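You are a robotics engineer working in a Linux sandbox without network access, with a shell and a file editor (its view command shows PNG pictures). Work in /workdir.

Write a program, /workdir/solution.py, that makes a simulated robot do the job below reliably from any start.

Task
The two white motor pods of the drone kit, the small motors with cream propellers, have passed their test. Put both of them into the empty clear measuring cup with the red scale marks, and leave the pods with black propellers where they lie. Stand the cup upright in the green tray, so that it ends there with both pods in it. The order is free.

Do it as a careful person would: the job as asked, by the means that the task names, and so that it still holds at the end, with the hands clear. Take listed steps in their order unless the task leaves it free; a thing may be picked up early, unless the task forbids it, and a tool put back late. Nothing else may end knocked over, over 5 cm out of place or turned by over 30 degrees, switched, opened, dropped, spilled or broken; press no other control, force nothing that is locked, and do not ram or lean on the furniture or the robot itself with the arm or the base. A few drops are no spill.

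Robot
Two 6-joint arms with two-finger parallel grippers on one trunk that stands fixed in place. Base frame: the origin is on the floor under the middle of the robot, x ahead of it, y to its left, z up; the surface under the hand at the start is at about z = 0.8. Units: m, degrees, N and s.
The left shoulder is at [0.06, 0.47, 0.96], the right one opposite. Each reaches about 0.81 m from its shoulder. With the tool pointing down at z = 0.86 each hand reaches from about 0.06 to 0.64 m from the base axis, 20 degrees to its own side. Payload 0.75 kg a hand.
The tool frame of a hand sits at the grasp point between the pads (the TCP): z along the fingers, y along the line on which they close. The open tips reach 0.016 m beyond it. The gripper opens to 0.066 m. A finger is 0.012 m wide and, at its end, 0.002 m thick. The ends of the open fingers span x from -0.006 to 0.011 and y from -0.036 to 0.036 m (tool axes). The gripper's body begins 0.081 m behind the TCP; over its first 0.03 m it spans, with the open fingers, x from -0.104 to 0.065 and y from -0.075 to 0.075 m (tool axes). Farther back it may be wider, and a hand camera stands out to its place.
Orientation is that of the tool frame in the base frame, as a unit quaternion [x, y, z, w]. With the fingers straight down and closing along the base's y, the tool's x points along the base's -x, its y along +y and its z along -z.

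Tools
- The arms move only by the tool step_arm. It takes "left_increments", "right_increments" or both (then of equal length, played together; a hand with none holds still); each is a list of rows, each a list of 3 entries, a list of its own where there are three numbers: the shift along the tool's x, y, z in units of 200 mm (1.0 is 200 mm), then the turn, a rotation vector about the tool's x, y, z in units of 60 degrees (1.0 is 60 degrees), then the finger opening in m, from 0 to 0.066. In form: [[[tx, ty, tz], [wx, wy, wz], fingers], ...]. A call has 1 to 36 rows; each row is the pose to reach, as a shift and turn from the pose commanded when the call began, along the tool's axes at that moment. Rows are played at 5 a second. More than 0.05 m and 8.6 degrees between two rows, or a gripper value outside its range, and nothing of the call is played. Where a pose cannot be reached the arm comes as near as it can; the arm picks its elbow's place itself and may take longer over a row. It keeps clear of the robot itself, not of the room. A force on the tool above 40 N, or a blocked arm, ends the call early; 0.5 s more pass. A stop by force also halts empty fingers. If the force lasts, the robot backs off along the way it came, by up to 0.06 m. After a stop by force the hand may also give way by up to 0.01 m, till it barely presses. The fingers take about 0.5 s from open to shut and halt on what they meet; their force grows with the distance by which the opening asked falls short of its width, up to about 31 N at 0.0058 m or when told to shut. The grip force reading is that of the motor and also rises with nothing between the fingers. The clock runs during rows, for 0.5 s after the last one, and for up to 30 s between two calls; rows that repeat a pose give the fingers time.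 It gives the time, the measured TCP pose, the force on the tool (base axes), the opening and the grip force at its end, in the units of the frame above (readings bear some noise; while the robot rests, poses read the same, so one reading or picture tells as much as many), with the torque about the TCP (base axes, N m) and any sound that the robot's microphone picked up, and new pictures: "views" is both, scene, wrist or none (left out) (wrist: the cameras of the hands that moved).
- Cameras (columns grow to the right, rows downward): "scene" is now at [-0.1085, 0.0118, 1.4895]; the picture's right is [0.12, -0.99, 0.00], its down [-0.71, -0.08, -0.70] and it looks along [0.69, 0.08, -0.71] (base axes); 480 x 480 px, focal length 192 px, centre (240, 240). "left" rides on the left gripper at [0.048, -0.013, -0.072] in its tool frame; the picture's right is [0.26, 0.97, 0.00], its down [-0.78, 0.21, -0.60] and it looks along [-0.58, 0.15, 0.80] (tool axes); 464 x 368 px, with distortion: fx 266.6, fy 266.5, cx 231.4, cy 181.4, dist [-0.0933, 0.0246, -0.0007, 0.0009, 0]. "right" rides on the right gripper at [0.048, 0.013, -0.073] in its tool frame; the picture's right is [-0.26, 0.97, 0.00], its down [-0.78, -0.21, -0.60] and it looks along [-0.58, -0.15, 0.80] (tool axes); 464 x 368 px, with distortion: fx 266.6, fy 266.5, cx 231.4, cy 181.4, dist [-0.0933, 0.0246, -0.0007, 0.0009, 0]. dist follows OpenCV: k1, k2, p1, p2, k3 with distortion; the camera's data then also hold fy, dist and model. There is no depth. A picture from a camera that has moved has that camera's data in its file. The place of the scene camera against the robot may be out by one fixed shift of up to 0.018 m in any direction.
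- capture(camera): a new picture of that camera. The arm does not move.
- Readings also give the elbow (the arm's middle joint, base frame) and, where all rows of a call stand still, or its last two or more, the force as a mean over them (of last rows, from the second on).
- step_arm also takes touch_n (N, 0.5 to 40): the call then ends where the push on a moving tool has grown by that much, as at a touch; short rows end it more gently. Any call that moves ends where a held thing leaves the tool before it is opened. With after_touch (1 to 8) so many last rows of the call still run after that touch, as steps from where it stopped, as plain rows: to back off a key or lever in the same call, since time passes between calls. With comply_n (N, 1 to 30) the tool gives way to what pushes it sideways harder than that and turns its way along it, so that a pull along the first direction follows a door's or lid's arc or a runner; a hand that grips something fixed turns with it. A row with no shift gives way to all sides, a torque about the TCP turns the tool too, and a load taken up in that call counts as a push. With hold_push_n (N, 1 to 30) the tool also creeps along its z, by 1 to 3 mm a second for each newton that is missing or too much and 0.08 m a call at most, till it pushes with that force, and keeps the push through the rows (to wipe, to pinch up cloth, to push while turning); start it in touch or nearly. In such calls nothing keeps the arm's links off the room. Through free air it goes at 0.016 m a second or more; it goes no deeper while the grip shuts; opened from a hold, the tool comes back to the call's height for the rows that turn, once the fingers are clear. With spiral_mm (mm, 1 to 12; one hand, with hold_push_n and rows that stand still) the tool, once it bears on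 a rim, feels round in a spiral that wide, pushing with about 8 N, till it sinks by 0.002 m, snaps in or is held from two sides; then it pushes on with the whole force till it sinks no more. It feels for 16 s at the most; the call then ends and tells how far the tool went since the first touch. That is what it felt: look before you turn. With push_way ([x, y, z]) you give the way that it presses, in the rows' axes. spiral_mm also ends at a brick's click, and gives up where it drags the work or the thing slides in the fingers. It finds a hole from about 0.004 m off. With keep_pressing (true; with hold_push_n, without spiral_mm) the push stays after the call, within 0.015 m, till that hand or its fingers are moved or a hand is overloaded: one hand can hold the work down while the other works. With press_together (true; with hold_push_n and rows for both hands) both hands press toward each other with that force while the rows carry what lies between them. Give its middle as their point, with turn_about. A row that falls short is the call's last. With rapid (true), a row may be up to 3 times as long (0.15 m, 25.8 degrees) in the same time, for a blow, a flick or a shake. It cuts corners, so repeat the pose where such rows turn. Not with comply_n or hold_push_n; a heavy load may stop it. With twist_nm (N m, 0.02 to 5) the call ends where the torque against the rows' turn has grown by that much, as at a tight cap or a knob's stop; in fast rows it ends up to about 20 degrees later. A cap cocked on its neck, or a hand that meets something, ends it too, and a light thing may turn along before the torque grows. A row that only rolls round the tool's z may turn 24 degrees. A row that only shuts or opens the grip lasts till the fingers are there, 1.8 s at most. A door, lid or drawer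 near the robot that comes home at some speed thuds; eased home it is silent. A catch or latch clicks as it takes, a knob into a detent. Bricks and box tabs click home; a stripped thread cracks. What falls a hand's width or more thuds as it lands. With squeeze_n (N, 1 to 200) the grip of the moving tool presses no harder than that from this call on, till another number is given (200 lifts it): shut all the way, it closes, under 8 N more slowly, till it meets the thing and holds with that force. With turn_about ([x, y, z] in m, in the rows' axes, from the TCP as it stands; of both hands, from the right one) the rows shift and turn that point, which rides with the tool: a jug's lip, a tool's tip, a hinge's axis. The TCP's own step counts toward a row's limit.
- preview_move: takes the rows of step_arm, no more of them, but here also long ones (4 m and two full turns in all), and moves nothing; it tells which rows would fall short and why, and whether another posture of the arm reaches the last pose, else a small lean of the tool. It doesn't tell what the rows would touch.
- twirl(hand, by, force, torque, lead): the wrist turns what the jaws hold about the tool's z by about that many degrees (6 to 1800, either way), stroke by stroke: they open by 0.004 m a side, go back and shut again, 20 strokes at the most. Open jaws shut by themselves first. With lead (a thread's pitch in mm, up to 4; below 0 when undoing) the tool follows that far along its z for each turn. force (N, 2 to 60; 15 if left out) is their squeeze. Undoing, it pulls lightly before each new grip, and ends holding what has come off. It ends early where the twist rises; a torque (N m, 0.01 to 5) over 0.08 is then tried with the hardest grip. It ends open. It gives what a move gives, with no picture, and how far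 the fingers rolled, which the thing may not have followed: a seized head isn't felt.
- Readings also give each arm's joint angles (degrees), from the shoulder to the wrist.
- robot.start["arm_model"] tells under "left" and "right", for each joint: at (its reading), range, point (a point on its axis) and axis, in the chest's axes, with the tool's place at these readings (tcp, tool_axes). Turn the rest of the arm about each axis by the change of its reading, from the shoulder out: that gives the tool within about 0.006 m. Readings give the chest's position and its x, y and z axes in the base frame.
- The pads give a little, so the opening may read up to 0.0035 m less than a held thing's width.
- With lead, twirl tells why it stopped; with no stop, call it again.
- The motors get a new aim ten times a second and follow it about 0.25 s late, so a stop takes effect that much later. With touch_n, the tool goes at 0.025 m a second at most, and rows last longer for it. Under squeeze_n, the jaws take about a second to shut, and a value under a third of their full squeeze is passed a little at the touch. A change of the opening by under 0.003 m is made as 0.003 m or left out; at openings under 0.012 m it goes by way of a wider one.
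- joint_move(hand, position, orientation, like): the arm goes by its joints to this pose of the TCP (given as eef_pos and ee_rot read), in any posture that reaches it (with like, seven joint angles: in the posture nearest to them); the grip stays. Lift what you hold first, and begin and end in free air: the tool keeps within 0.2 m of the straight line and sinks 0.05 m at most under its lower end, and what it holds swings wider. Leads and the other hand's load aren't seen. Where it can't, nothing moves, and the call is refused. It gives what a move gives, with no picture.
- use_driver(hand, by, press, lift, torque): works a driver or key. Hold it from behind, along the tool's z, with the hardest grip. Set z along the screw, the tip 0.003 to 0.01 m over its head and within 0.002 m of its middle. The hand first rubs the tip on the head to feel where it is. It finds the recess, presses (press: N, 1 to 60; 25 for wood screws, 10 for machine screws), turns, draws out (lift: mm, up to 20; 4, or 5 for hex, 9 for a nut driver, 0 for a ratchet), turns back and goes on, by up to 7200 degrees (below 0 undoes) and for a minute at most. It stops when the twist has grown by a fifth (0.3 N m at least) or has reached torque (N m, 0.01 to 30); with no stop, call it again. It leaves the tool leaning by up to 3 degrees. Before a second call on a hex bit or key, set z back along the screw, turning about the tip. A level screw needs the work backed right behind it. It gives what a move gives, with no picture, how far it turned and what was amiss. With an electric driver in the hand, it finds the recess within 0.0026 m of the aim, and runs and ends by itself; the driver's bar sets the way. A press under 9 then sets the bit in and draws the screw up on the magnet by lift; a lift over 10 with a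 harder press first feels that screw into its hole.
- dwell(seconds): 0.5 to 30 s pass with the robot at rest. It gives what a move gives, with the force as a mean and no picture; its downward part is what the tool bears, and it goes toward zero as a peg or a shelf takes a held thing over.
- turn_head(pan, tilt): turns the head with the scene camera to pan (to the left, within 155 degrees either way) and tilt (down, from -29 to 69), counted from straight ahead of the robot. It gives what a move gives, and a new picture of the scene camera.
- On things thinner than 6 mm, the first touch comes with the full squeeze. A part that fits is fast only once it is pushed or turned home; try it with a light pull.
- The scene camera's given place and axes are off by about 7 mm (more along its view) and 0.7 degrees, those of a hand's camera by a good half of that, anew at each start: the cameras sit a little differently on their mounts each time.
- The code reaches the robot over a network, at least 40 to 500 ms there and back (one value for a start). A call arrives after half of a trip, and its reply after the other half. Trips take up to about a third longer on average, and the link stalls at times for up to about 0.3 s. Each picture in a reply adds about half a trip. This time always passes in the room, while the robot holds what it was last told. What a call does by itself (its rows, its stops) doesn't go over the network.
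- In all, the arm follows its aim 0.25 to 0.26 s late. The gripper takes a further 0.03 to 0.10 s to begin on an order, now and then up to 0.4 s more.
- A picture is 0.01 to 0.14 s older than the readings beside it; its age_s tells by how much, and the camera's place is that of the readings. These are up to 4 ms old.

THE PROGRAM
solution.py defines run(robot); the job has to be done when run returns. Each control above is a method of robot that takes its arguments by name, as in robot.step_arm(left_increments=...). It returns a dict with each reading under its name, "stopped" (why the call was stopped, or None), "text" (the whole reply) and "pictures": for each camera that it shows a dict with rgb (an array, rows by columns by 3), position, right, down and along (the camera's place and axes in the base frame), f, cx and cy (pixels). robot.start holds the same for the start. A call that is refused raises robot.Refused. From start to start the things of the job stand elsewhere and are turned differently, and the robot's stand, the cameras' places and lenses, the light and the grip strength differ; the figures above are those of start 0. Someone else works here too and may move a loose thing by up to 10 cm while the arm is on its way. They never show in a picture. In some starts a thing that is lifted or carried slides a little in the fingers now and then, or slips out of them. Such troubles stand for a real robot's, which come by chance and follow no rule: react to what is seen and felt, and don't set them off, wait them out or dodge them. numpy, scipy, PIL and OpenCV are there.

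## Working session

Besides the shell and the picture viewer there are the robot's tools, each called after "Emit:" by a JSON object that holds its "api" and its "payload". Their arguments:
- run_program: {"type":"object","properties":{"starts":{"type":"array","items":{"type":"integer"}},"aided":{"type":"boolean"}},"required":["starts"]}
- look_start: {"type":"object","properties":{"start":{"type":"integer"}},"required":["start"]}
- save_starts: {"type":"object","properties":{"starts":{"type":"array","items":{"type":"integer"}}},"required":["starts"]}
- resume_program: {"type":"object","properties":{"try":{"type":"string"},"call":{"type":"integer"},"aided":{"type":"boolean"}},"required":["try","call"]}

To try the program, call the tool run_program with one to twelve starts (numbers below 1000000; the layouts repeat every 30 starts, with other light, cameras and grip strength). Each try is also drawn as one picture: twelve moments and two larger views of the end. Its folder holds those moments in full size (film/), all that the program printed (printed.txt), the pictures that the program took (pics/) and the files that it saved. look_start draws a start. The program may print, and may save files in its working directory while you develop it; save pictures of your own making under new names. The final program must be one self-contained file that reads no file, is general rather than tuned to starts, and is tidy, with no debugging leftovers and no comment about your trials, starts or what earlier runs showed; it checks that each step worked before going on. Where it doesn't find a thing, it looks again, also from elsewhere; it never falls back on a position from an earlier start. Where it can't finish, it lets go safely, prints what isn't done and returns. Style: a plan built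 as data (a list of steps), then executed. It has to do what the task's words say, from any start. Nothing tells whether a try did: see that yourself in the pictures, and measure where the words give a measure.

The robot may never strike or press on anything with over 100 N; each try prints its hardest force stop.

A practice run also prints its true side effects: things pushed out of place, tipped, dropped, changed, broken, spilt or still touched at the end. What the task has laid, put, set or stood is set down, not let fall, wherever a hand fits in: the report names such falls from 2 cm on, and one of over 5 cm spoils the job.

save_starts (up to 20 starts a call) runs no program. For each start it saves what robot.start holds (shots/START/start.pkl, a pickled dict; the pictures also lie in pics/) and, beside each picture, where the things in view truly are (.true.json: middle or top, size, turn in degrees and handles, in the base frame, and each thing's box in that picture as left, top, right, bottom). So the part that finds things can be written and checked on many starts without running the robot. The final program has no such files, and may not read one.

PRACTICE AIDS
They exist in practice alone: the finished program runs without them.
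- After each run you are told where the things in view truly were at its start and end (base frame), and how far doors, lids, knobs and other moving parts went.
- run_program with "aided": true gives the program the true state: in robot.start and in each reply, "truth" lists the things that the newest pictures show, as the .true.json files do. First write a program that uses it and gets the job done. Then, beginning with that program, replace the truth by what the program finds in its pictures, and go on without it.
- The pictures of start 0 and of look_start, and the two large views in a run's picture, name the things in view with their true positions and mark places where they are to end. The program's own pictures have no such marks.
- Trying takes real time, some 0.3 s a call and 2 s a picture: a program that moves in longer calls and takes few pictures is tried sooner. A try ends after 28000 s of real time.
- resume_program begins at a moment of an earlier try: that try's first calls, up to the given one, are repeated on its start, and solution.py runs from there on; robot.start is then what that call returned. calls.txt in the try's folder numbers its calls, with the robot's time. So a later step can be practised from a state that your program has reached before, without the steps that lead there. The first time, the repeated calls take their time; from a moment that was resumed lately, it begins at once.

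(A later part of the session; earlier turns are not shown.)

View /tmp/a.png

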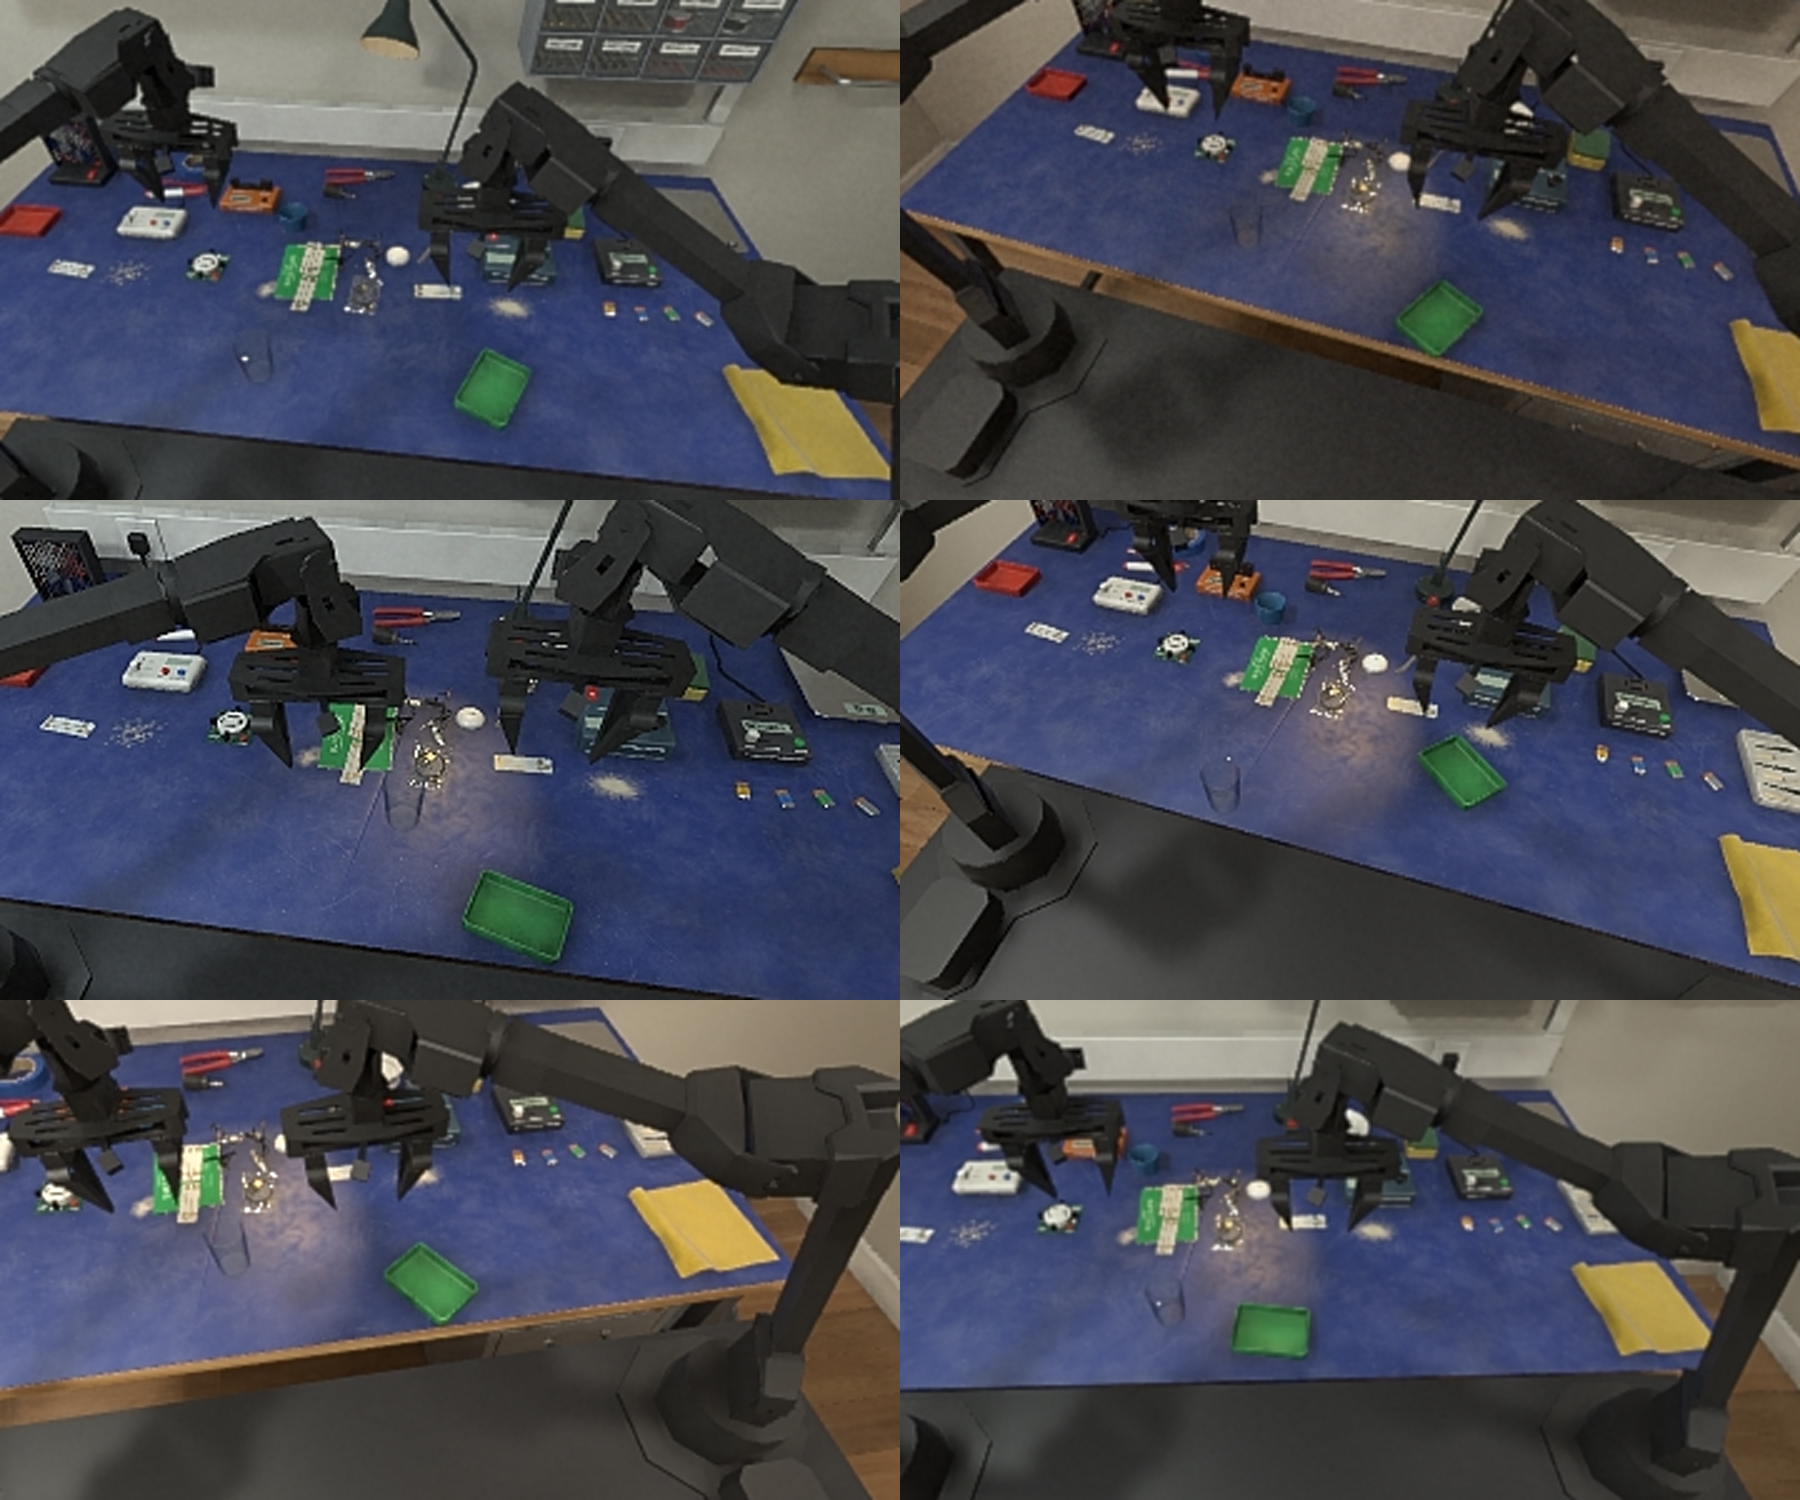

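```bash
cd /workdir; python3 -c "
import pickle,cv2,numpy as np
ims=[]
for s in (2,4,5,6,10,14):
    d=pickle.load(open(f'/workdir/shots/{s}/start.pkl','rb'))
    print(s,d['left_eef_pos'],d['right_eef_pos'],d['head pan, tilt'],d['chest position'], d['pictures']['scene']['f'],d['pictures']['scene']['position'],d['pictures']['left']['f'])
    ims.append(np.hstack([d['pictures']['left']['rgb'],d['pictures']['right']['rgb']]))
cv2.imwrite('/tmp/a.png',np.vstack([np.hstack(ims[i:i+2]) for i in (0,2,4)])[:,:,::-1])
"
python3 -c "
import pickle,json
for s in range(30):
    d=pickle.load(open(f'/workdir/shots/{s}/start.pkl','rb'))
    print(s,d['left_eef_pos'],d['right_eef_pos'],d['head pan, tilt'],d['chest position'], d['pictures']['scene']['f'],d['pictures']['scene']['position'],d['pictures']['left']['f'], d['pictures']['left']['rgb'].shape)
"; cat shots/21/pics/000_scene.true.json | python3 -m json.tool --compact | tr '}' '\n' | cut -c1-220
```

```text
2 [0.268, 0.1104, 1.0659] [0.2738, -0.0958, 1.1102] [8.8, 48.7] [0.0001, -0.0001, 0.9599] 234.3 [-0.1126  0.0146  1.4843] 266.6
4 [0.3161, 0.1603, 1.0663] [0.2782, -0.0823, 1.0663] [-8.9, 54.6] [-0.0001, -0.0, 0.9601] 216.2 [-0.1203 -0.0136  1.4749] 266.6
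5 [0.3463, 0.2351, 1.0669] [0.2821, -0.0658, 1.0659] [-1.5, 52.1] [0.0001, 0.0001, 0.9599] 189.9 [-0.116  -0.0024  1.4787] 266.6
6 [0.3887, 0.2667, 1.0662] [0.2872, -0.0425, 1.0646] [3.2, 48.6] [-0.0, -0.0001, 0.9602] 190.3 [-0.1116  0.0053  1.4844] 266.6
10 [0.3124, 0.1664, 1.0664] [0.267, -0.1132, 1.0662] [-16.8, 44.5] [0.0, 0.0001, 0.96] 213.7 [-0.1109 -0.0289  1.4914] 266.6
14 [0.3524, 0.2264, 1.0668] [0.2882, -0.029, 1.0646] [10.1, 52.2] [-0.0, -0.0001, 0.96] 234.9 [-0.1175  0.016   1.4785] 266.6
0 [0.3664, 0.3286, 1.1273] [0.2871, -0.0441, 1.0928] [6.8, 45.6] [-0.0, 0.0001, 0.9598] 192.3 [-0.1085  0.0118  1.4895] 266.6 (368, 464, 3)
1 [0.318, 0.2725, 1.1285] [0.2854, -0.0516, 1.0899] [18.1, 54.6] [0.0001, -0.0004, 0.96] 187.8 [-0.1238  0.0273  1.4747] 266.6 (368, 464, 3)
2 [0.268, 0.1104, 1.0659] [0.2738, -0.0958, 1.1102] [8.8, 48.7] [0.0001, -0.0001, 0.9599] 234.3 [-0.1126  0.0146  1.4843] 266.6 (368, 464, 3)
3 [0.3528, 0.2818, 1.1124] [0.2842, -0.0568, 1.0653] [17.2, 54.5] [-0.0, 0.0001, 0.9601] 196.5 [-0.1232  0.026   1.4749] 266.6 (368, 464, 3)
4 [0.3161, 0.1603, 1.0663] [0.2782, -0.0823, 1.0663] [-8.9, 54.6] [-0.0001, -0.0, 0.9601] 216.2 [-0.1203 -0.0136  1.4749] 266.6 (368, 464, 3)
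5 [0.3463, 0.2351, 1.0669] [0.2821, -0.0658, 1.0659] [-1.5, 52.1] [0.0001, 0.0001, 0.9599] 189.9 [-0.116  -0.0024  1.4787] 266.6 (368, 464, 3)
6 [0.3887, 0.2667, 1.0662] [0.2872, -0.0425, 1.0646] [3.2, 48.6] [-0.0, -0.0001, 0.9602] 190.3 [-0.1116  0.0053  1.4844] 266.6 (368, 464, 3)
7 [0.3863, 0.261, 1.0664] [0.2877, -0.0399, 1.0649] [3.4, 56.3] [-0.0, -0.0001, 0.9599] 194.9 [-0.1219  0.005   1.4722] 266.6 (368, 464, 3)
8 [0.3224, 0.2672, 1.0672] [0.2819, -0.0667, 1.0656] [16.1, 51.7] [0.0001, -0.0, 0.96] 205.8 [-0.1189  0.0254  1.4793] 266.6 (368, 464, 3)
9 [0.3098, 0.2817, 1.1702] [0.2874, -0.0397, 1.0644] [7.4, 55.1] [0.0, 0.0, 0.9601] 231.5 [-0.1207  0.0112  1.474 ] 266.6 (368, 464, 3)
10 [0.3124, 0.1664, 1.0664] [0.267, -0.1132, 1.0662] [-16.8, 44.5] [0.0, 0.0001, 0.96] 213.7 [-0.1109 -0.0289  1.4914] 266.6 (368, 464, 3)
11 [0.2657, 0.115, 1.1173] [0.3125, -0.167, 1.0667] [-7.1, 53.1] [0.0002, 0.0, 0.9601] 233.5 [-0.1179 -0.0112  1.4772] 266.6 (368, 464, 3)
12 [0.314, 0.1645, 1.0665] [0.2669, -0.1134, 1.0945] [-8.4, 57.4] [0.0002, 0.0002, 0.9599] 190.9 [-0.1242 -0.0122  1.4706] 266.6 (368, 464, 3)
13 [0.3139, 0.1645, 1.0934] [0.2677, -0.111, 1.0666] [4.8, 45.7] [-0.0001, 0.0001, 0.96] 248.9 [-0.1084  0.0084  1.4892] 266.6 (368, 464, 3)
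14 [0.3524, 0.2264, 1.0668] [0.2882, -0.029, 1.0646] [10.1, 52.2] [-0.0, -0.0001, 0.96] 234.9 [-0.1175  0.016   1.4785] 266.6 (368, 464, 3)
15 [0.3322, 0.7145, 1.1018] [0.2695, -0.1074, 1.067] [-3.5, 43.4] [-0.0001, -0.0001, 0.96] 204.2 [-0.1056 -0.0061  1.4933] 266.6 (368, 464, 3)
16 [0.3222, 0.1481, 1.0665] [0.2731, -0.0982, 1.0663] [-0.2, 48.7] [-0.0001, 0.0, 0.9601] 235.5 [-1.1160e-01 -4.0000e-04  1.4842e+00] 266.6 (368, 464, 3)
17 [0.2984, 0.1914, 1.1317] [0.2833, -0.0589, 1.0656] [9.3, 52.5] [-0.0, -0.0, 0.96] 232.7 [-0.1176  0.0146  1.478 ] 266.6 (368, 464, 3)
18 [0.355, 0.2219, 1.0661] [0.2806, -0.0744, 1.1061] [4.1, 48.8] [0.0, -0.0, 0.9601] 245.1 [-0.1119  0.0067  1.4841] 266.6 (368, 464, 3)
19 [0.3562, 0.2201, 1.0671] [0.2754, -0.0922, 1.0658] [-8.5, 51.2] [-0.0001, -0.0001, 0.96] 226.1 [-0.1158 -0.0136  1.4801] 266.6 (368, 464, 3)
20 [0.3398, 0.2446, 1.0668] [0.2843, -0.0577, 1.086] [0.8, 54.7] [-0.0001, 0.0001, 0.9601] 179.9 [-1.1950e-01  1.2000e-03  1.4747e+00] 266.6 (368, 464, 3)
21 [0.3242, 0.2644, 1.0671] [0.3825, -0.6393, 1.0535] [9.5, 55.8] [-0.0002, -0.0, 0.96] 238.9 [-0.1222  0.0142  1.4729] 266.6 (368, 464, 3)
22 [0.3485, 0.2316, 1.0667] [0.2801, -0.0757, 1.0654] [-7.4, 44.5] [-0.0, -0.0001, 0.9601] 200.4 [-0.1075 -0.0129  1.4913] 266.6 (368, 464, 3)
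23 [0.3065, 0.1777, 1.1193] [0.2721, -0.1017, 1.0997] [3.6, 43.5] [-0.0001, 0.0, 0.96] 198.6 [-0.1057  0.0064  1.4931] 266.6 (368, 464, 3)
24 [0.3167, 0.16, 1.0661] [0.2775, -0.0844, 1.0656] [-13.1, 63.0] [0.0, 0.0, 0.96] 181.1 [-0.1339 -0.017   1.4629] 266.6 (368, 464, 3)
25 [0.3062, 0.1791, 1.0673] [0.2873, -0.0418, 1.065] [5.3, 41.2] [-0.0002, 0.0001, 0.96] 183.2 [-0.1035  0.0096  1.4974] 266.6 (368, 464, 3)
26 [0.402, 0.274, 1.0668] [0.2743, -0.0937, 1.0663] [-11.2, 56.7] [-0.0001, 0.0002, 0.9601] 195.7 [-0.124  -0.0163  1.4716] 266.6 (368, 464, 3)
27 [0.3187, 0.7269, 1.0522] [0.2786, -0.0797, 1.066] [-11.4, 47.6] [0.0, -0.0001, 0.9599] 234.2 [-0.1121 -0.019   1.4861] 266.6 (368, 464, 3)
28 [0.3405, 0.7036, 1.0799] [0.3228, -0.1453, 1.0666] [-16.3, 52.6] [-0.0001, -0.0, 0.96] 231.4 [-0.1201 -0.0253  1.4779] 266.6 (368, 464, 3)
29 [0.3648, 0.2916, 1.0953] [0.2895, -0.0019, 1.0641] [18.6, 58.2] [0.0, -0.0, 0.9602] 183.6 [-0.1288  0.0263  1.4694] 266.6 (368, 464, 3)
{"time_s":0.0,"things":[{"name":"white clockwise motor pod","centre":[0.654,0.119,0.82],"size":[0.041,0.048,0.046],"yaw":2.0,"tilt":95,"foot_top_z":[0.79,0.85],"box":[238,166,250,177]
,{"name":"measuring cup","centre":[0.317,0.23,0.84],"size":[0.06,0.058,0.08],"yaw":162.0,"tilt":0,"foot_top_z":[0.8,0.88],"box":[184,215,204,243]
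,{"name":"white clockwise motor pod","centre":[0.578,0.052,0.816],"size":[0.041,0.059,0.046],"yaw":-63.0,"tilt":64,"foot_top_z":[0.776,0.856],"box":[253,178,262,193]
,{"name":"green pass tray","top":[0.373,-0.04,0.803],"size":[0.11,0.075],"yaw":9.0
,{"name":"duster","centre":[0.32,-0.639,0.804],"corners":[[0.416,-0.72,0.801],[0.403,-0.557,0.801],[0.226,-0.564,0.801],[0.237,-0.733,0.801]],"top_z":0.82,"own_corners":[[0.226,-0.564,0.801],[0.237,-0.733,0.801],[0.416,-
,{"name":"spare clockwise propeller","centre":[0.504,-0.666,0.807],"size":[0.061,0.008,0.006],"yaw":-98.0,"tilt":0,"foot_top_z":[0.804,0.81]
,{"name":"spare anticlockwise propeller","centre":[0.526,-0.67,0.807],"size":[0.061,0.008,0.006],"yaw":-95.0,"tilt":0,"foot_top_z":[0.804,0.81]
,{"name":"flight cell","centre":[0.51,-0.564,0.804],"size":[0.03,0.017,0.008],"yaw":32.0,"tilt":0,"foot_top_z":[0.8,0.808],"box":[423,218,434,226]
,{"name":"spare clockwise propeller","centre":[0.548,-0.674,0.807],"size":[0.061,0.008,0.006],"yaw":-92.0,"tilt":0,"foot_top_z":[0.804,0.81]
,{"name":"propeller tray","centre":[0.56,-0.67,0.809],"size":[0.1,0.15,0.018],"yaw":-90.0,"tilt":0,"foot_top_z":[0.8,0.818],"box":[436,197,480,234]
,{"name":"spare anticlockwise propeller","centre":[0.57,-0.666,0.807],"size":[0.061,0.008,0.006],"yaw":-89.0,"tilt":0,"foot_top_z":[0.804,0.81]
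,{"name":"flight cell","centre":[0.518,-0.508,0.804],"size":[0.03,0.017,0.008],"yaw":19.0,"tilt":0,"foot_top_z":[0.8,0.808],"box":[407,214,416,222]
,{"name":"spare clockwise propeller","centre":[0.592,-0.67,0.807],"size":[0.061,0.008,0.006],"yaw":-86.0,"tilt":0,"foot_top_z":[0.804,0.81]
,{"name":"arm card","centre":[0.497,0.184,0.804],"size":[0.088,0.002,0.03],"yaw":177.0,"tilt":90,"foot_top_z":[0.803,0.805],"box":[214,191,228,208]
,{"name":"flight cell","centre":[0.51,-0.452,0.804],"size":[0.03,0.017,0.008],"yaw":6.0,"tilt":0,"foot_top_z":[0.8,0.808],"box":[392,214,399,222]
,{"name":"spare anticlockwise propeller","centre":[0.614,-0.674,0.807],"size":[0.061,0.008,0.006],"yaw":-83.0,"tilt":0,"foot_top_z":[0.804,0.81]
]
```

View /tmp/a.png

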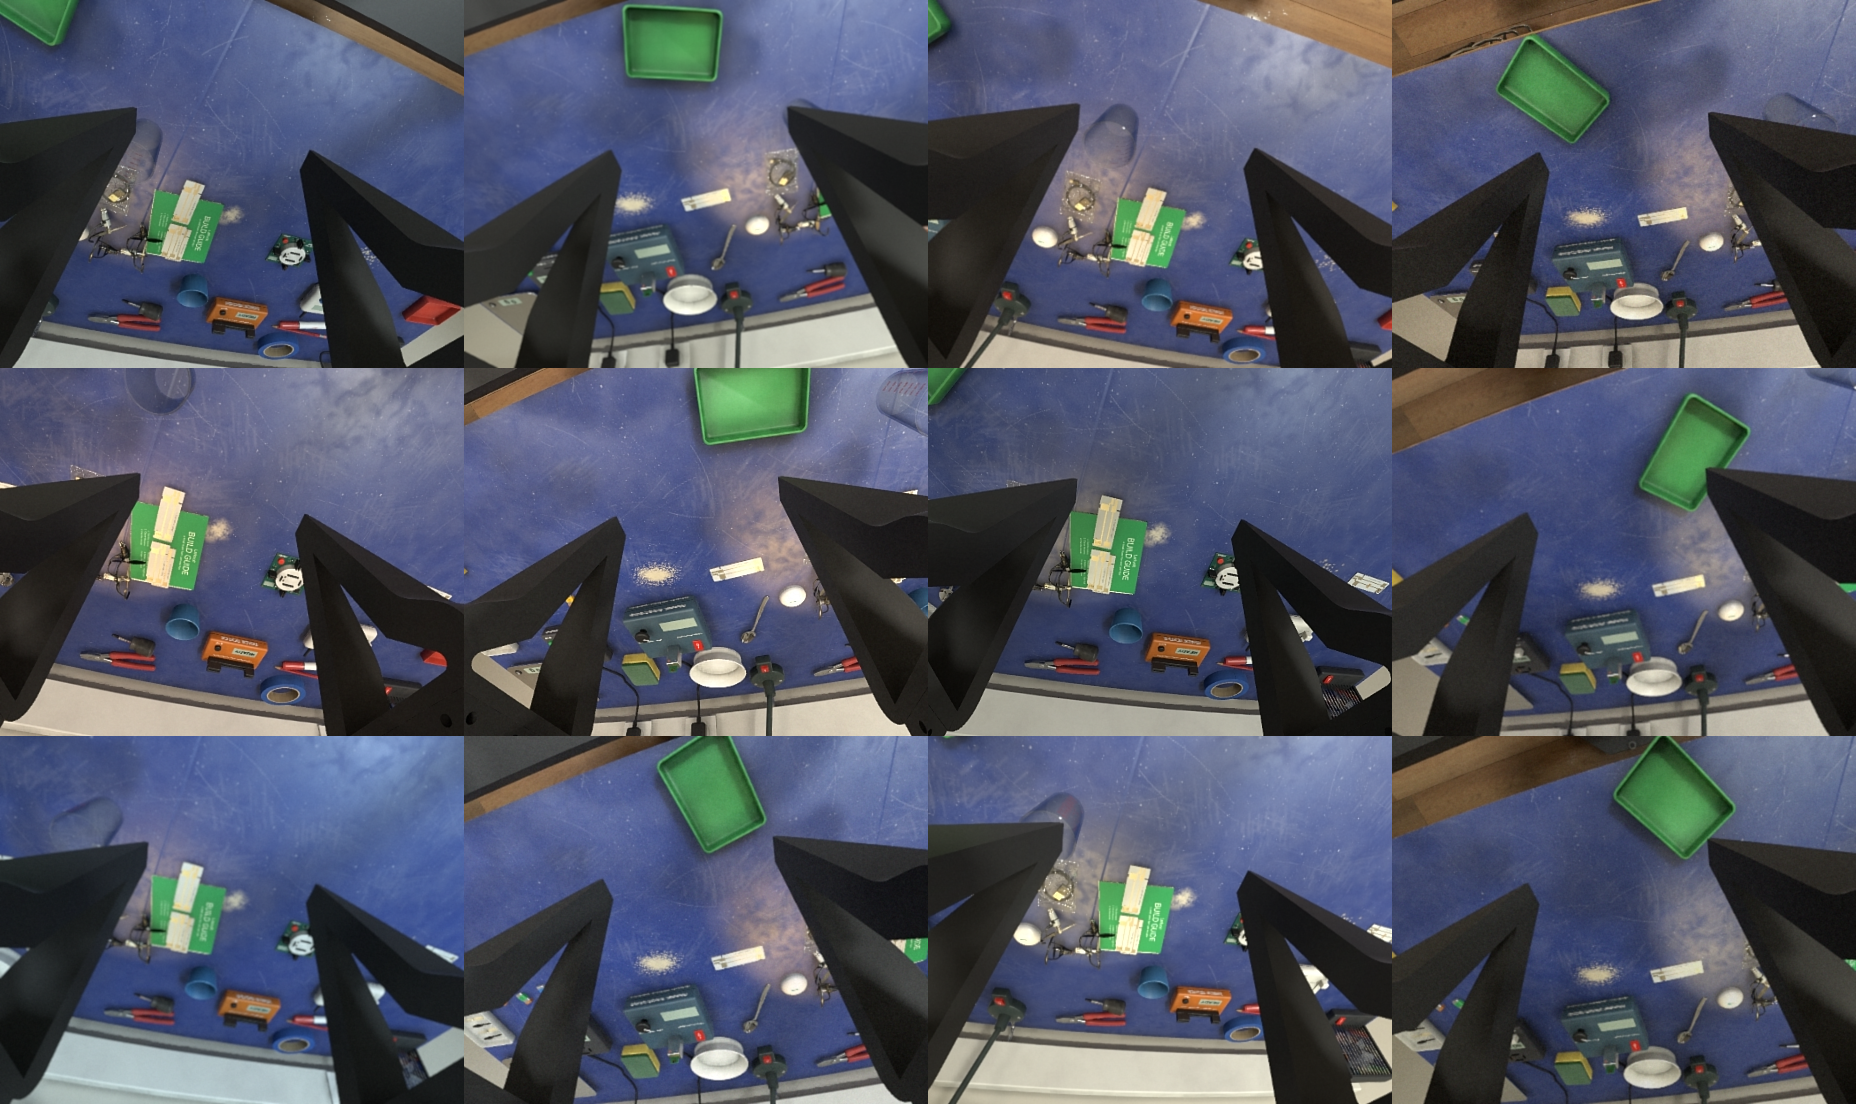

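```bash
mkdir -p /workdir/dev && cd /workdir/dev && cat > lib0.py <<'EOF'
import numpy as np, cv2, pickle, time
from scipy.spatial.transform import Rotation as Rot

def unit(v):
    v=np.asarray(v,float); return v/np.linalg.norm(v)
def tool_rot(azim, tilt, roll=0.0):
    """fingers down, leaning forward by tilt toward azimuth azim, then rolled about z"""
    base=np.diag([-1.,1.,-1.])
    return Rot.from_euler('z',azim,degrees=True).as_matrix()@Rot.from_euler('y',-tilt,degrees=True).as_matrix()@base@Rot.from_euler('z',roll,degrees=True).as_matrix()
LOG=[]
class Arm:
    def __init__(s,robot,side):
        s.robot=robot; s.side=side; s.last=robot.start
        s.p,s.R=s.pose(); s.g=0.066
    def pose(s):
        return np.array(s.last[s.side+'_eef_pos']),Rot.from_quat(s.last[s.side+'_ee_rot']).as_matrix()
    def move(s,p=None,R=None,g=None,views='none',step=0.04,turn=7,hold=0,tag='',**kw):
        p=s.p if p is None else np.asarray(p,float); R=s.R if R is None else R; g=s.g if g is None else g
        d=s.R.T@(p-s.p); w=Rot.from_matrix(s.R.T@R).as_rotvec(degrees=True)
        n=int(max(1,np.ceil(np.linalg.norm(d)/step),np.ceil(np.linalg.norm(w)/turn)))
        rows=[[list(d*k/n/0.2),list(w*k/n/60),float(g)] for k in range(1,n+1)]
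        rows+= [rows[-1]]*hold
        a={s.side+'_increments':rows}
        if views!='none': a['views']=views
        r=s.robot.step_arm(**a,**kw)
        s.last=r; s.p,s.R,s.g=p,R,g
        q,Q=s.pose()
        print(tag,'cmd',np.round(p,4),'err mm',np.round((q-p)*1000,1),'deg',np.round(Rot.from_matrix(Q@R.T).as_rotvec(degrees=True),1),'F',r[s.side+'_ft_force'],'w',r[s.side+'_grip_width'],r[s.side+'_finger_force'],'J',r[s.side+'_joint angles'],r['stopped'])
        LOG.append((tag,dict(r),p,R))
        return r
def save():
    pickle.dump(LOG,open('log.pkl','wb'))
EOF
cat lib0.py > ../solution.py; cat >> ../solution.py <<'EOF'
def run(robot):
    L=Arm(robot,'left')
    LOG.append(('start',dict(robot.start),None,None))
    sh=np.array([0.06,0.47])
    c=np.array([0.66,0.14])
    az=np.degrees(np.arctan2(*(c-sh)[::-1])); u=unit(c-sh)
    for back,z,tilt,daz in [(0.17,1.0,0,0),(0.12,0.92,0,0),(0.12,0.88,5,0),(0.12,0.88,5,-25),(0.12,0.88,5,25),(0.09,0.89,20,0)]:
        a=np.radians(az+daz); uu=np.array([np.cos(a),np.sin(a)])
        r=L.move(np.r_[c-uu*back,z],tool_rot(az+daz,tilt),views='both',hold=2)
    print(r['text']); print(r.keys()); print(r.get('truth'))
    r=robot.turn_head(pan=10,tilt=40); LOG.append(('head',dict(r),None,None))
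    save()
EOF
```

```text
(no output)
```

Emit:
{"api": "run_program", "payload": {"starts": [6], "aided": true}}

```text
start 6: the program ran to its end; ended at 14 s after 7 calls; force stops 0; side effects: none; picture: runs/004_start6/film.png
truly, at the start (base frame, m): white clockwise motor pod middle [0.704, 0.169, 0.82], turned 2.0 degrees; measuring cup middle [0.288, 0.18, 0.84], turned -28.0 degrees; white clockwise motor pod middle [0.628, 0.102, 0.816], turned -63.0 degrees; green pass tray top [0.359, 0.022, 0.803], turned -41.0 degrees; pass tray middle [0.359, 0.022, 0.811], turned -41.0 degrees; arm card middle [0.547, 0.234, 0.804], turned 177.0 degrees; guide cover middle [0.61, 0.24, 0.803], turned to -0.0 degrees (shut 0.0, open 178.0); build guide middle [0.61, 0.24, 0.802], turned -86.0 degrees; zip bag middle [0.558, 0.118, 0.803], its own corners [[0.512, 0.15, 0.804], [0.508, 0.092, 0.805], [0.602, 0.086, 0.802], [0.606, 0.144, 0.805]], 100% lying open; parts list middle [0.615, 0.239, 0.8], its own corners [[0.537, 0.287, 0.8], [0.544, 0.18, 0.8], [0.694, 0.19, 0.8], [0.686, 0.298, 0.8]], 100% lying open; hub power key middle [0.573, 0.423, 0.806], slid to -0.0 (shut 0.0, open 0.002); arm card middle [0.641, 0.231, 0.806], turned 180.0 degrees; arm card middle [0.647, 0.242, 0.804], turned -180.0 degrees; black anticlockwise motor pod middle [0.639, 0.166, 0.821], turned 87.0 degrees; propeller middle [0.636, 0.123, 0.821], turned to 0.0 degrees (shut 0.0, open 360.0); propeller middle [0.651, 0.184, 0.806], turned to 1.3 degrees (shut 0.0, open 360.0)
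truly, at the end (base frame, m): white clockwise motor pod middle [0.704, 0.169, 0.82], turned 2.0 degrees; measuring cup middle [0.288, 0.18, 0.84], turned -28.0 degrees; white clockwise motor pod middle [0.628, 0.102, 0.816], turned -63.0 degrees; green pass tray top [0.359, 0.022, 0.803], turned -41.0 degrees; black anticlockwise motor pod middle [0.639, 0.166, 0.821], turned 87.0 degrees; arm card middle [0.547, 0.234, 0.804], turned 177.0 degrees; guide cover middle [0.61, 0.24, 0.803], turned to -0.0 degrees (shut 0.0, open 178.0); USB plug middle [0.568, 0.124, 0.803], turned -124.0 degrees; build guide middle [0.61, 0.24, 0.802], turned -86.0 degrees; parts list middle [0.615, 0.239, 0.8], its own corners [[0.537, 0.287, 0.8], [0.544, 0.18, 0.8], [0.694, 0.19, 0.8], [0.686, 0.298, 0.8]], 100% lying open; propeller middle [0.651, 0.184, 0.806], turned to 1.3 degrees (shut 0.0, open 360.0); propeller middle [0.636, 0.123, 0.821], turned to 0.0 degrees (shut 0.0, open 360.0); charging lead middle [0.557, 0.12, 0.801]; zip bag middle [0.558, 0.118, 0.803], its own corners [[0.512, 0.15, 0.804], [0.508, 0.092, 0.805], [0.602, 0.086, 0.802], [0.606, 0.144, 0.805]], 100% lying open; arm card middle [0.641, 0.231, 0.806], turned 180.0 degrees; arm card middle [0.647, 0.242, 0.804], turned -180.0 degrees
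truly, parts that move: guide cover turns from 0 (shut) to 178 (open) degrees: -0 at the start, -0 to -0 on the way, -0 at the end; hub power key slides from 0 (shut) to 2 (open) mm: -0 at the start, -0 to -0 on the way, -0 at the end; propeller turns from 0 (shut) to 360 (open) degrees: 0 at the start, 0 to 0 on the way, 0 at the end; propeller turns from 0 (shut) to 360 (open) degrees: 1.3 at the start, 1.3 to 1.3 on the way, 1.3 at the end; propeller turns from 0 (shut) to 360 (open) degrees: 0 at the start, 0 to 0 on the way, 0 at the end; propeller turns from 0 (shut) to 360 (open) degrees: 0 at the start, 0 to 0 on the way, 0 at the end
, 0.08], 'yaw': -28.0, 'tilt': 0, 'foot_top_z': [0.8, 0.88]}, {'name': 'white clockwise motor pod', 'centre': [0.628, 0.102, 0.816], 'size': [0.041, 0.059, 0.046], 'yaw': -63.0, 'tilt': 64, 'foot_top_z': [0.776, 0.856]}, {'name': 'green pass tray', 'top': [0.359, 0.022, 0.803], 'size': [0.11, 0.075], 'yaw': -41.0}, {'name': 'black anticlockwise motor pod', 'centre': [0.639, 0.166, 0.821], 'size': [0.043, 0.042, 0.046], 'yaw': 87.0, 'tilt': 91, 'foot_top_z': [0.797, 0.844]}, {'name': 'arm card', 'centre': [0.547, 0.234, 0.804], 'size': [0.088, 0.002, 0.03], 'yaw': 177.0, 'tilt': 90, 'foot_top_z': [0.803, 0.805]}, {'name': 'USB plug', 'centre': [0.568, 0.124, 0.803], 'size': [0.014, 0.029, 0.005], 'yaw': -124.0, 'tilt': 0, 'foot_top_z': [0.8, 0.806]}, {'name': 'guide cover', 'centre': [0.61, 0.24, 0.803], 'handles': [[0.613, 0.185, 0.803]], 'moves': 'turns', 'axis': [-1.0, -0.06, 0.0], 'pivot': [0.607, 0.296, 0.803], 'now': -0.0, 'shut_open': [0.0, 178.0]}, {'name': 'build guide', 'centre': [0.61, 0.24, 0.802], 'size': [0.112, 0.15, 0.003], 'yaw': -86.0, 'tilt': 0, 'foot_top_z': [0.8, 0.803]}, {'name': 'propeller', 'centre': [0.651, 0.184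, 0.806], 'moves': 'turns', 'axis': [0.95, 0.32, -0.02], 'pivot': [0.651, 0.184, 0.806], 'now': 1.3, 'shut_open': [0.0, 360.0]}, {'name': 'parts list', 'centre': [0.615, 0.239, 0.8], 'corners': [[0.694, 0.19, 0.8], [0.686, 0.298, 0.8], [0.537, 0.287, 0.8], [0.544, 0.18, 0.8]], 'top_z': 0.8, 'own_corners': [[0.537, 0.287, 0.8], [0.544, 0.18, 0.8], [0.694, 0.19, 0.8], [0.686, 0.298, 0.8]], 'lies_open': 1.0}, {'name': 'propeller', 'centre': [0.636, 0.123, 0.821], 'moves': 'turns', 'axis': [0.77, 0.47, 0.43], 'pivot': [0.636, 0.123, 0.821], 'now': 0.0, 'shut_open': [0.0, 360.0]}, {'name': 'charging lead', 'centre': [0.557, 0.12, 0.801], 'corners': [[0.586, 0.122, 0.802], [0.554, 0.142, 0.802], [0.528, 0.113, 0.801], [0.564, 0.095, 0.802]], 'top_z': 0.802}, {'name': 'zip bag', 'centre': [0.558, 0.118, 0.803], 'corners': [[0.606, 0.144, 0.805], [0.512, 0.15, 0.804], [0.508, 0.092, 0.805], [0.602, 0.086, 0.802]], 'top_z': 0.807, 'own_corners': [[0.512, 0.15, 0.804], [0.508, 0.092, 0.805], [0.602, 0.086, 0.802], [0.606, 0.144, 0.805]], 'lies_open': 1.0}, {'name': 'arm card', 'centre': [0.641, 0.231, 0.806], 'size': [0.088, 0.002, 0.03], 'yaw': 180.0, 'tilt': 90, 'foot_top_z': [0.805, 0.807]}, {'name': 'arm card', 'centre': [0.647, 0.242, 0.804], 'size': [0.088, 0.002, 0.03], 'yaw': -180.0, 'tilt': 90, 'foot_top_z': [0.803, 0.805]}]
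```

```bash
cd /workdir/runs/004_start6; ls -R . | head -50; cat calls.txt | cut -c1-200; cut -c1-400 printed.txt | head -40; python3 -c "
import cv2,numpy as np,glob
f=sorted(glob.glob('pics/*left.png'))[-6:];print(f)
ims=[cv2.resize(cv2.imread(x),None,fx=1.4,fy=1.4,interpolation=cv2.INTER_CUBIC) for x in f]
cv2.imwrite('/tmp/a.png',np.vstack([np.hstack(ims[:3]),np.hstack(ims[3:6])]))
"
```

```text
.:
calls.txt
film
film.png
log.pkl
pics
printed.txt
solution.py

./film:
00_0s.png
01_2s.png
02_2s.png
03_4s.png
04_5s.png
05_7s.png
06_7s.png
07_10s.png
08_12s.png
09_14s.png
10_14s.png
11_14s.png

./pics:
000_left.json
000_left.png
000_right.json
000_right.png
000_scene.json
000_scene.png
001_left.json
001_left.png
001_scene.json
001_scene.png
002_left.json
002_left.png
002_scene.json
002_scene.png
003_left.json
003_left.png
003_scene.json
003_scene.png
004_left.json
004_left.png
004_scene.json
004_scene.png
005_left.json
005_left.png
005_scene.json
005_scene.png
1 2.0 s step_arm
2 3.7 s step_arm
3 5.3 s step_arm
4 7.3 s step_arm
5 10.0 s step_arm
6 12.2 s step_arm
7 13.5 s turn_head
 cmd [0.511  0.2219 1.    ] err mm [-3.1 -1.3  1.8] deg [0.  0.1 0.1] F [-23.1, 12.2, -9.9] w 0.0661 0.1 J [29.1, 33.2, 0.0, 52.4, 0.0, 94.6, 0.4] None
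 cmd [0.5549 0.1978 0.92  ] err mm [-2.2  0.6  1.4] deg [0.3 0.5 0.1] F [-26.8, 13.5, -5.3] w 0.0661 0.1 J [28.9, 48.8, 0.0, 39.6, 0.0, 92.2, 0.1] None
 cmd [0.5549 0.1978 0.88  ] err mm [ -2.7   1.6 -17. ] deg [1.1 1.9 0.1] F [25.7, -14.8, -1.9] w 0.0661 0.0 J [28.8, 46.4, 0.0, 55.3, 0.0, 75.5, 0.1] None
 cmd [0.5891 0.2368 0.88  ] err mm [-0.6 -1.   0.8] deg [0.1 0.1 0.3] F [-27.5, 11.2, -3.0] w 0.0661 0.1 J [23.1, 48.8, 0.0, 47.5, 2.5, 79.5, -31.0] None
 cmd [0.5403 0.148  0.88  ] err mm [-0.5  0.7  0.9] deg [0.2 0.3 0. ] F [-24.2, 18.0, -2.7] w 0.0661 0.0 J [34.7, 49.0, 0.0, 47.1, -2.6, 80.0, 31.2] None
 cmd [0.5811 0.1834 0.89  ] err mm [ -0.6   0.3 -17.1] deg [1.1 1.4 0. ] F [23.3, -14.0, -1.2] w 0.0661 0.0 J [28.9, 41.5, 0.0, 64.4, -0.4, 55.9, 0.3] None
t: 12.2
left_eef_pos: [0.5805, 0.1837, 0.8729]
left_ee_rot: [0.246, 0.956, -0.037, 0.154]
left_ft_force: [23.3, -14.0, -1.2]
left_mean force: [23.33, -13.58, -1.67]
left_moment: [0.28, 0.28, -0.02]
left_grip_width: 0.0661
left_finger_force: 0.0
left_joint angles: [28.9, 41.5, 0.0, 64.4, -0.4, 55.9, 0.3]
left_elbow: [0.273, 0.3519, 1.1449]
right_eef_pos: [0.2869, -0.0428, 1.0658]
right_ee_rot: [0.0, 1.0, -0.007, -0.004]
right_ft_force: [-2.5, -5.5, -3.4]
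right_mean force: [-2.76, -4.97, -3.25]
right_moment: [0.17, -0.13, 0.01]
right_grip_width: 0.0661
right_finger_force: 0.0
right_joint angles: [62.0, 28.4, 0.0, 48.1, 0.1, 104.4, 61.9]
right_elbow: [0.1518, -0.2981, 1.196]
left joints allow a turn about the tool's z of: [170.0, -170.0]
chest position: [-0.0, -0.0001, 0.9602]
chest axes: [[1.0, 0.0, 0.0], [0.0, 1.0, 0.0], [0.0, 0.0, 1.0]]
head pan, tilt: [3.2, 48.6]
dict_keys(['stopped', 'text', 't', 'left_eef_pos', 'left_ee_rot', 'left_ft_force', 'left_mean force', 'left_moment', 'left_grip_width', 'left_finger_force', 'left_joint angles', 'left_elbow', 'right_eef_pos', 'right_ee_rot', 'right_ft_force', 'right_mean force', 'right_moment', 'right_grip_width', 'right_finger_force', 'right_joint angles', 'right_elbow', "left joints allow a turn about the tool's
[{'name': 'white clockwise motor pod', 'centre': [0.704, 0.169, 0.82], 'size': [0.041, 0.048, 0.046], 'yaw': 2.0, 'tilt': 95, 'foot_top_z': [0.79, 0.85]}, {'name': 'measuring cup', 'centre': [0.288, 0.18, 0.84], 'size': [0.06, 0.058, 0.08], 'yaw': -28.0, 'tilt': 0, 'foot_top_z': [0.8, 0.88]}, {'name': 'white clockwise motor pod', 'centre': [0.628, 0.102, 0.816], 'size': [0.041, 0.059, 0.046], 'yaw
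['pics/001_left.png', 'pics/002_left.png', 'pics/003_left.png', 'pics/004_left.png', 'pics/005_left.png', 'pics/006_left.png']
```

View /tmp/a.png

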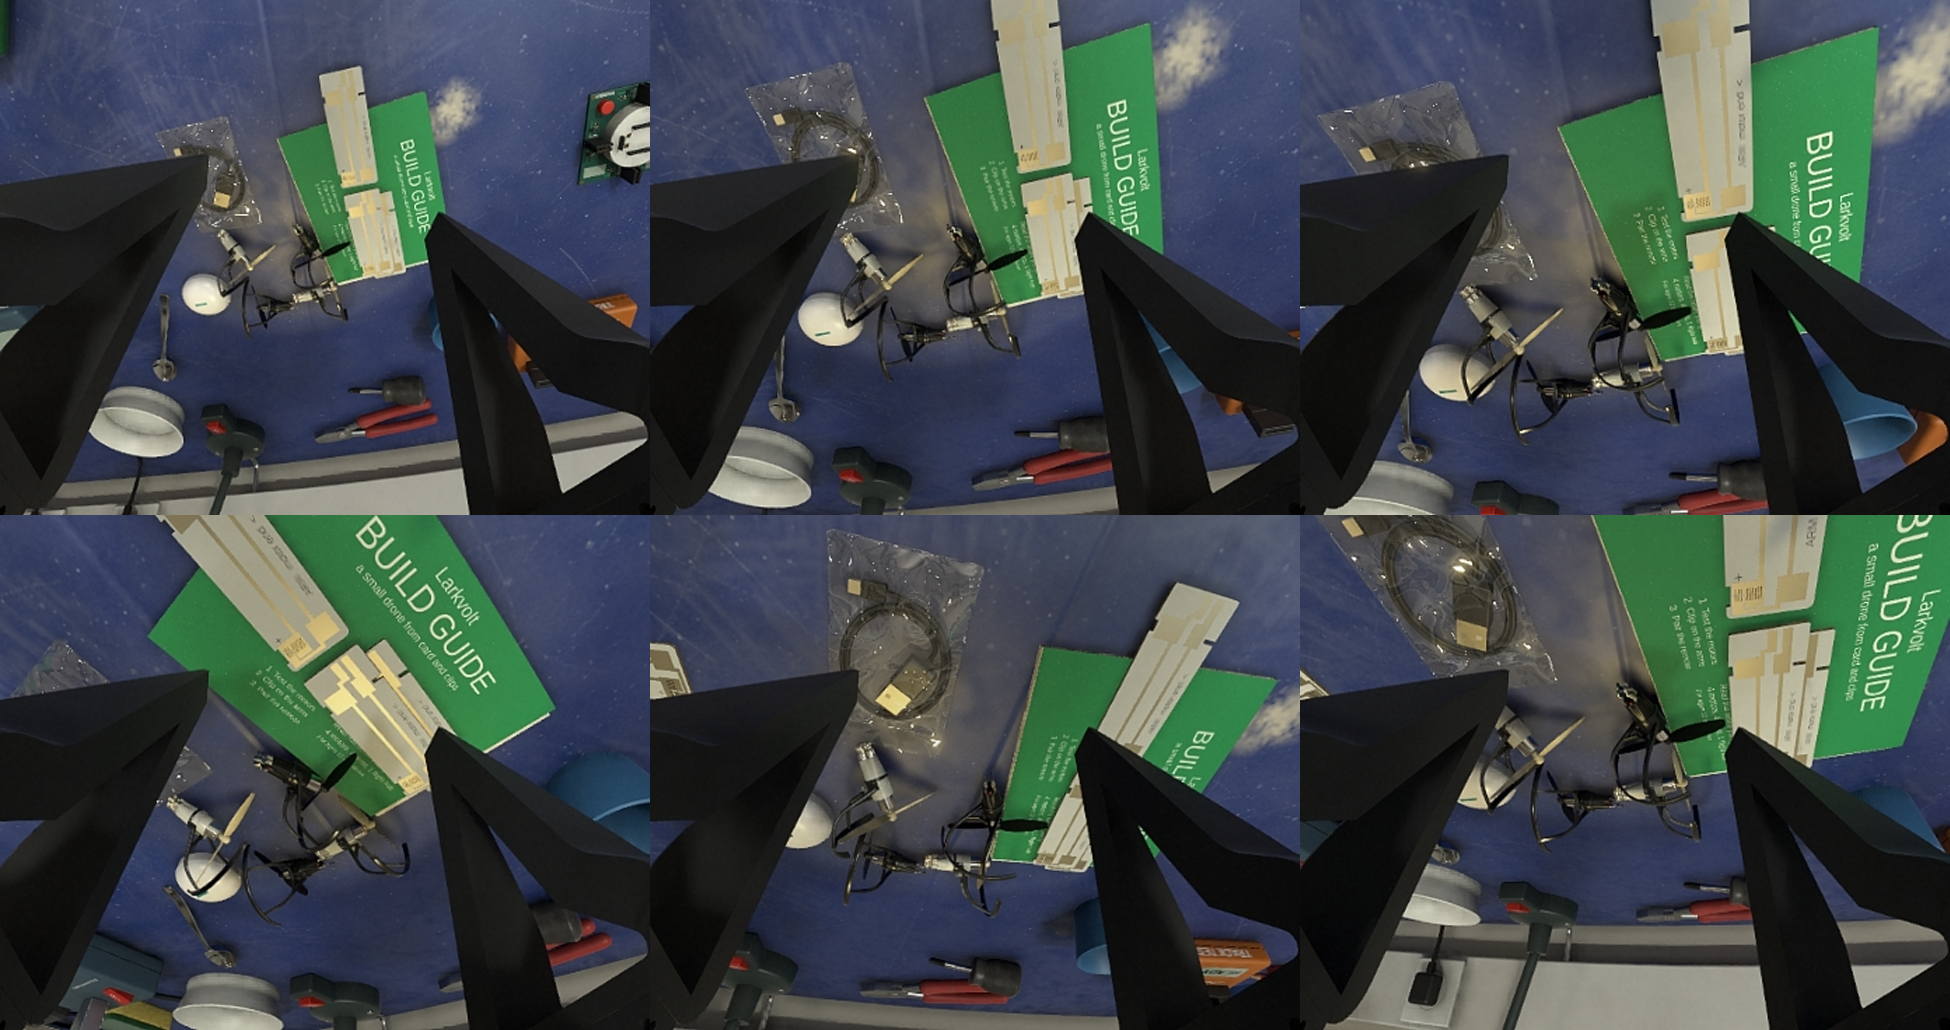

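```bash
cd /workdir/runs/004_start6; python3 -c "
import cv2,numpy as np,glob
a=cv2.imread('pics/003_left.png')[180:330,90:290]
b=cv2.imread('pics/004_left.png')[150:300,100:300]
c=cv2.imread('pics/005_left.png')[150:300,100:300]
d=cv2.imread('pics/006_left.png')[105:255,110:310]
ims=[cv2.resize((255*(x/255.)**0.7).astype(np.uint8),None,fx=4.5,fy=4.5,interpolation=cv2.INTER_CUBIC) for x in (a,b,c,d)]
cv2.imwrite('/tmp/a.png',np.vstack([np.hstack(ims[:2]),np.hstack(ims[2:])]))
"
```

```text
(no output)
```

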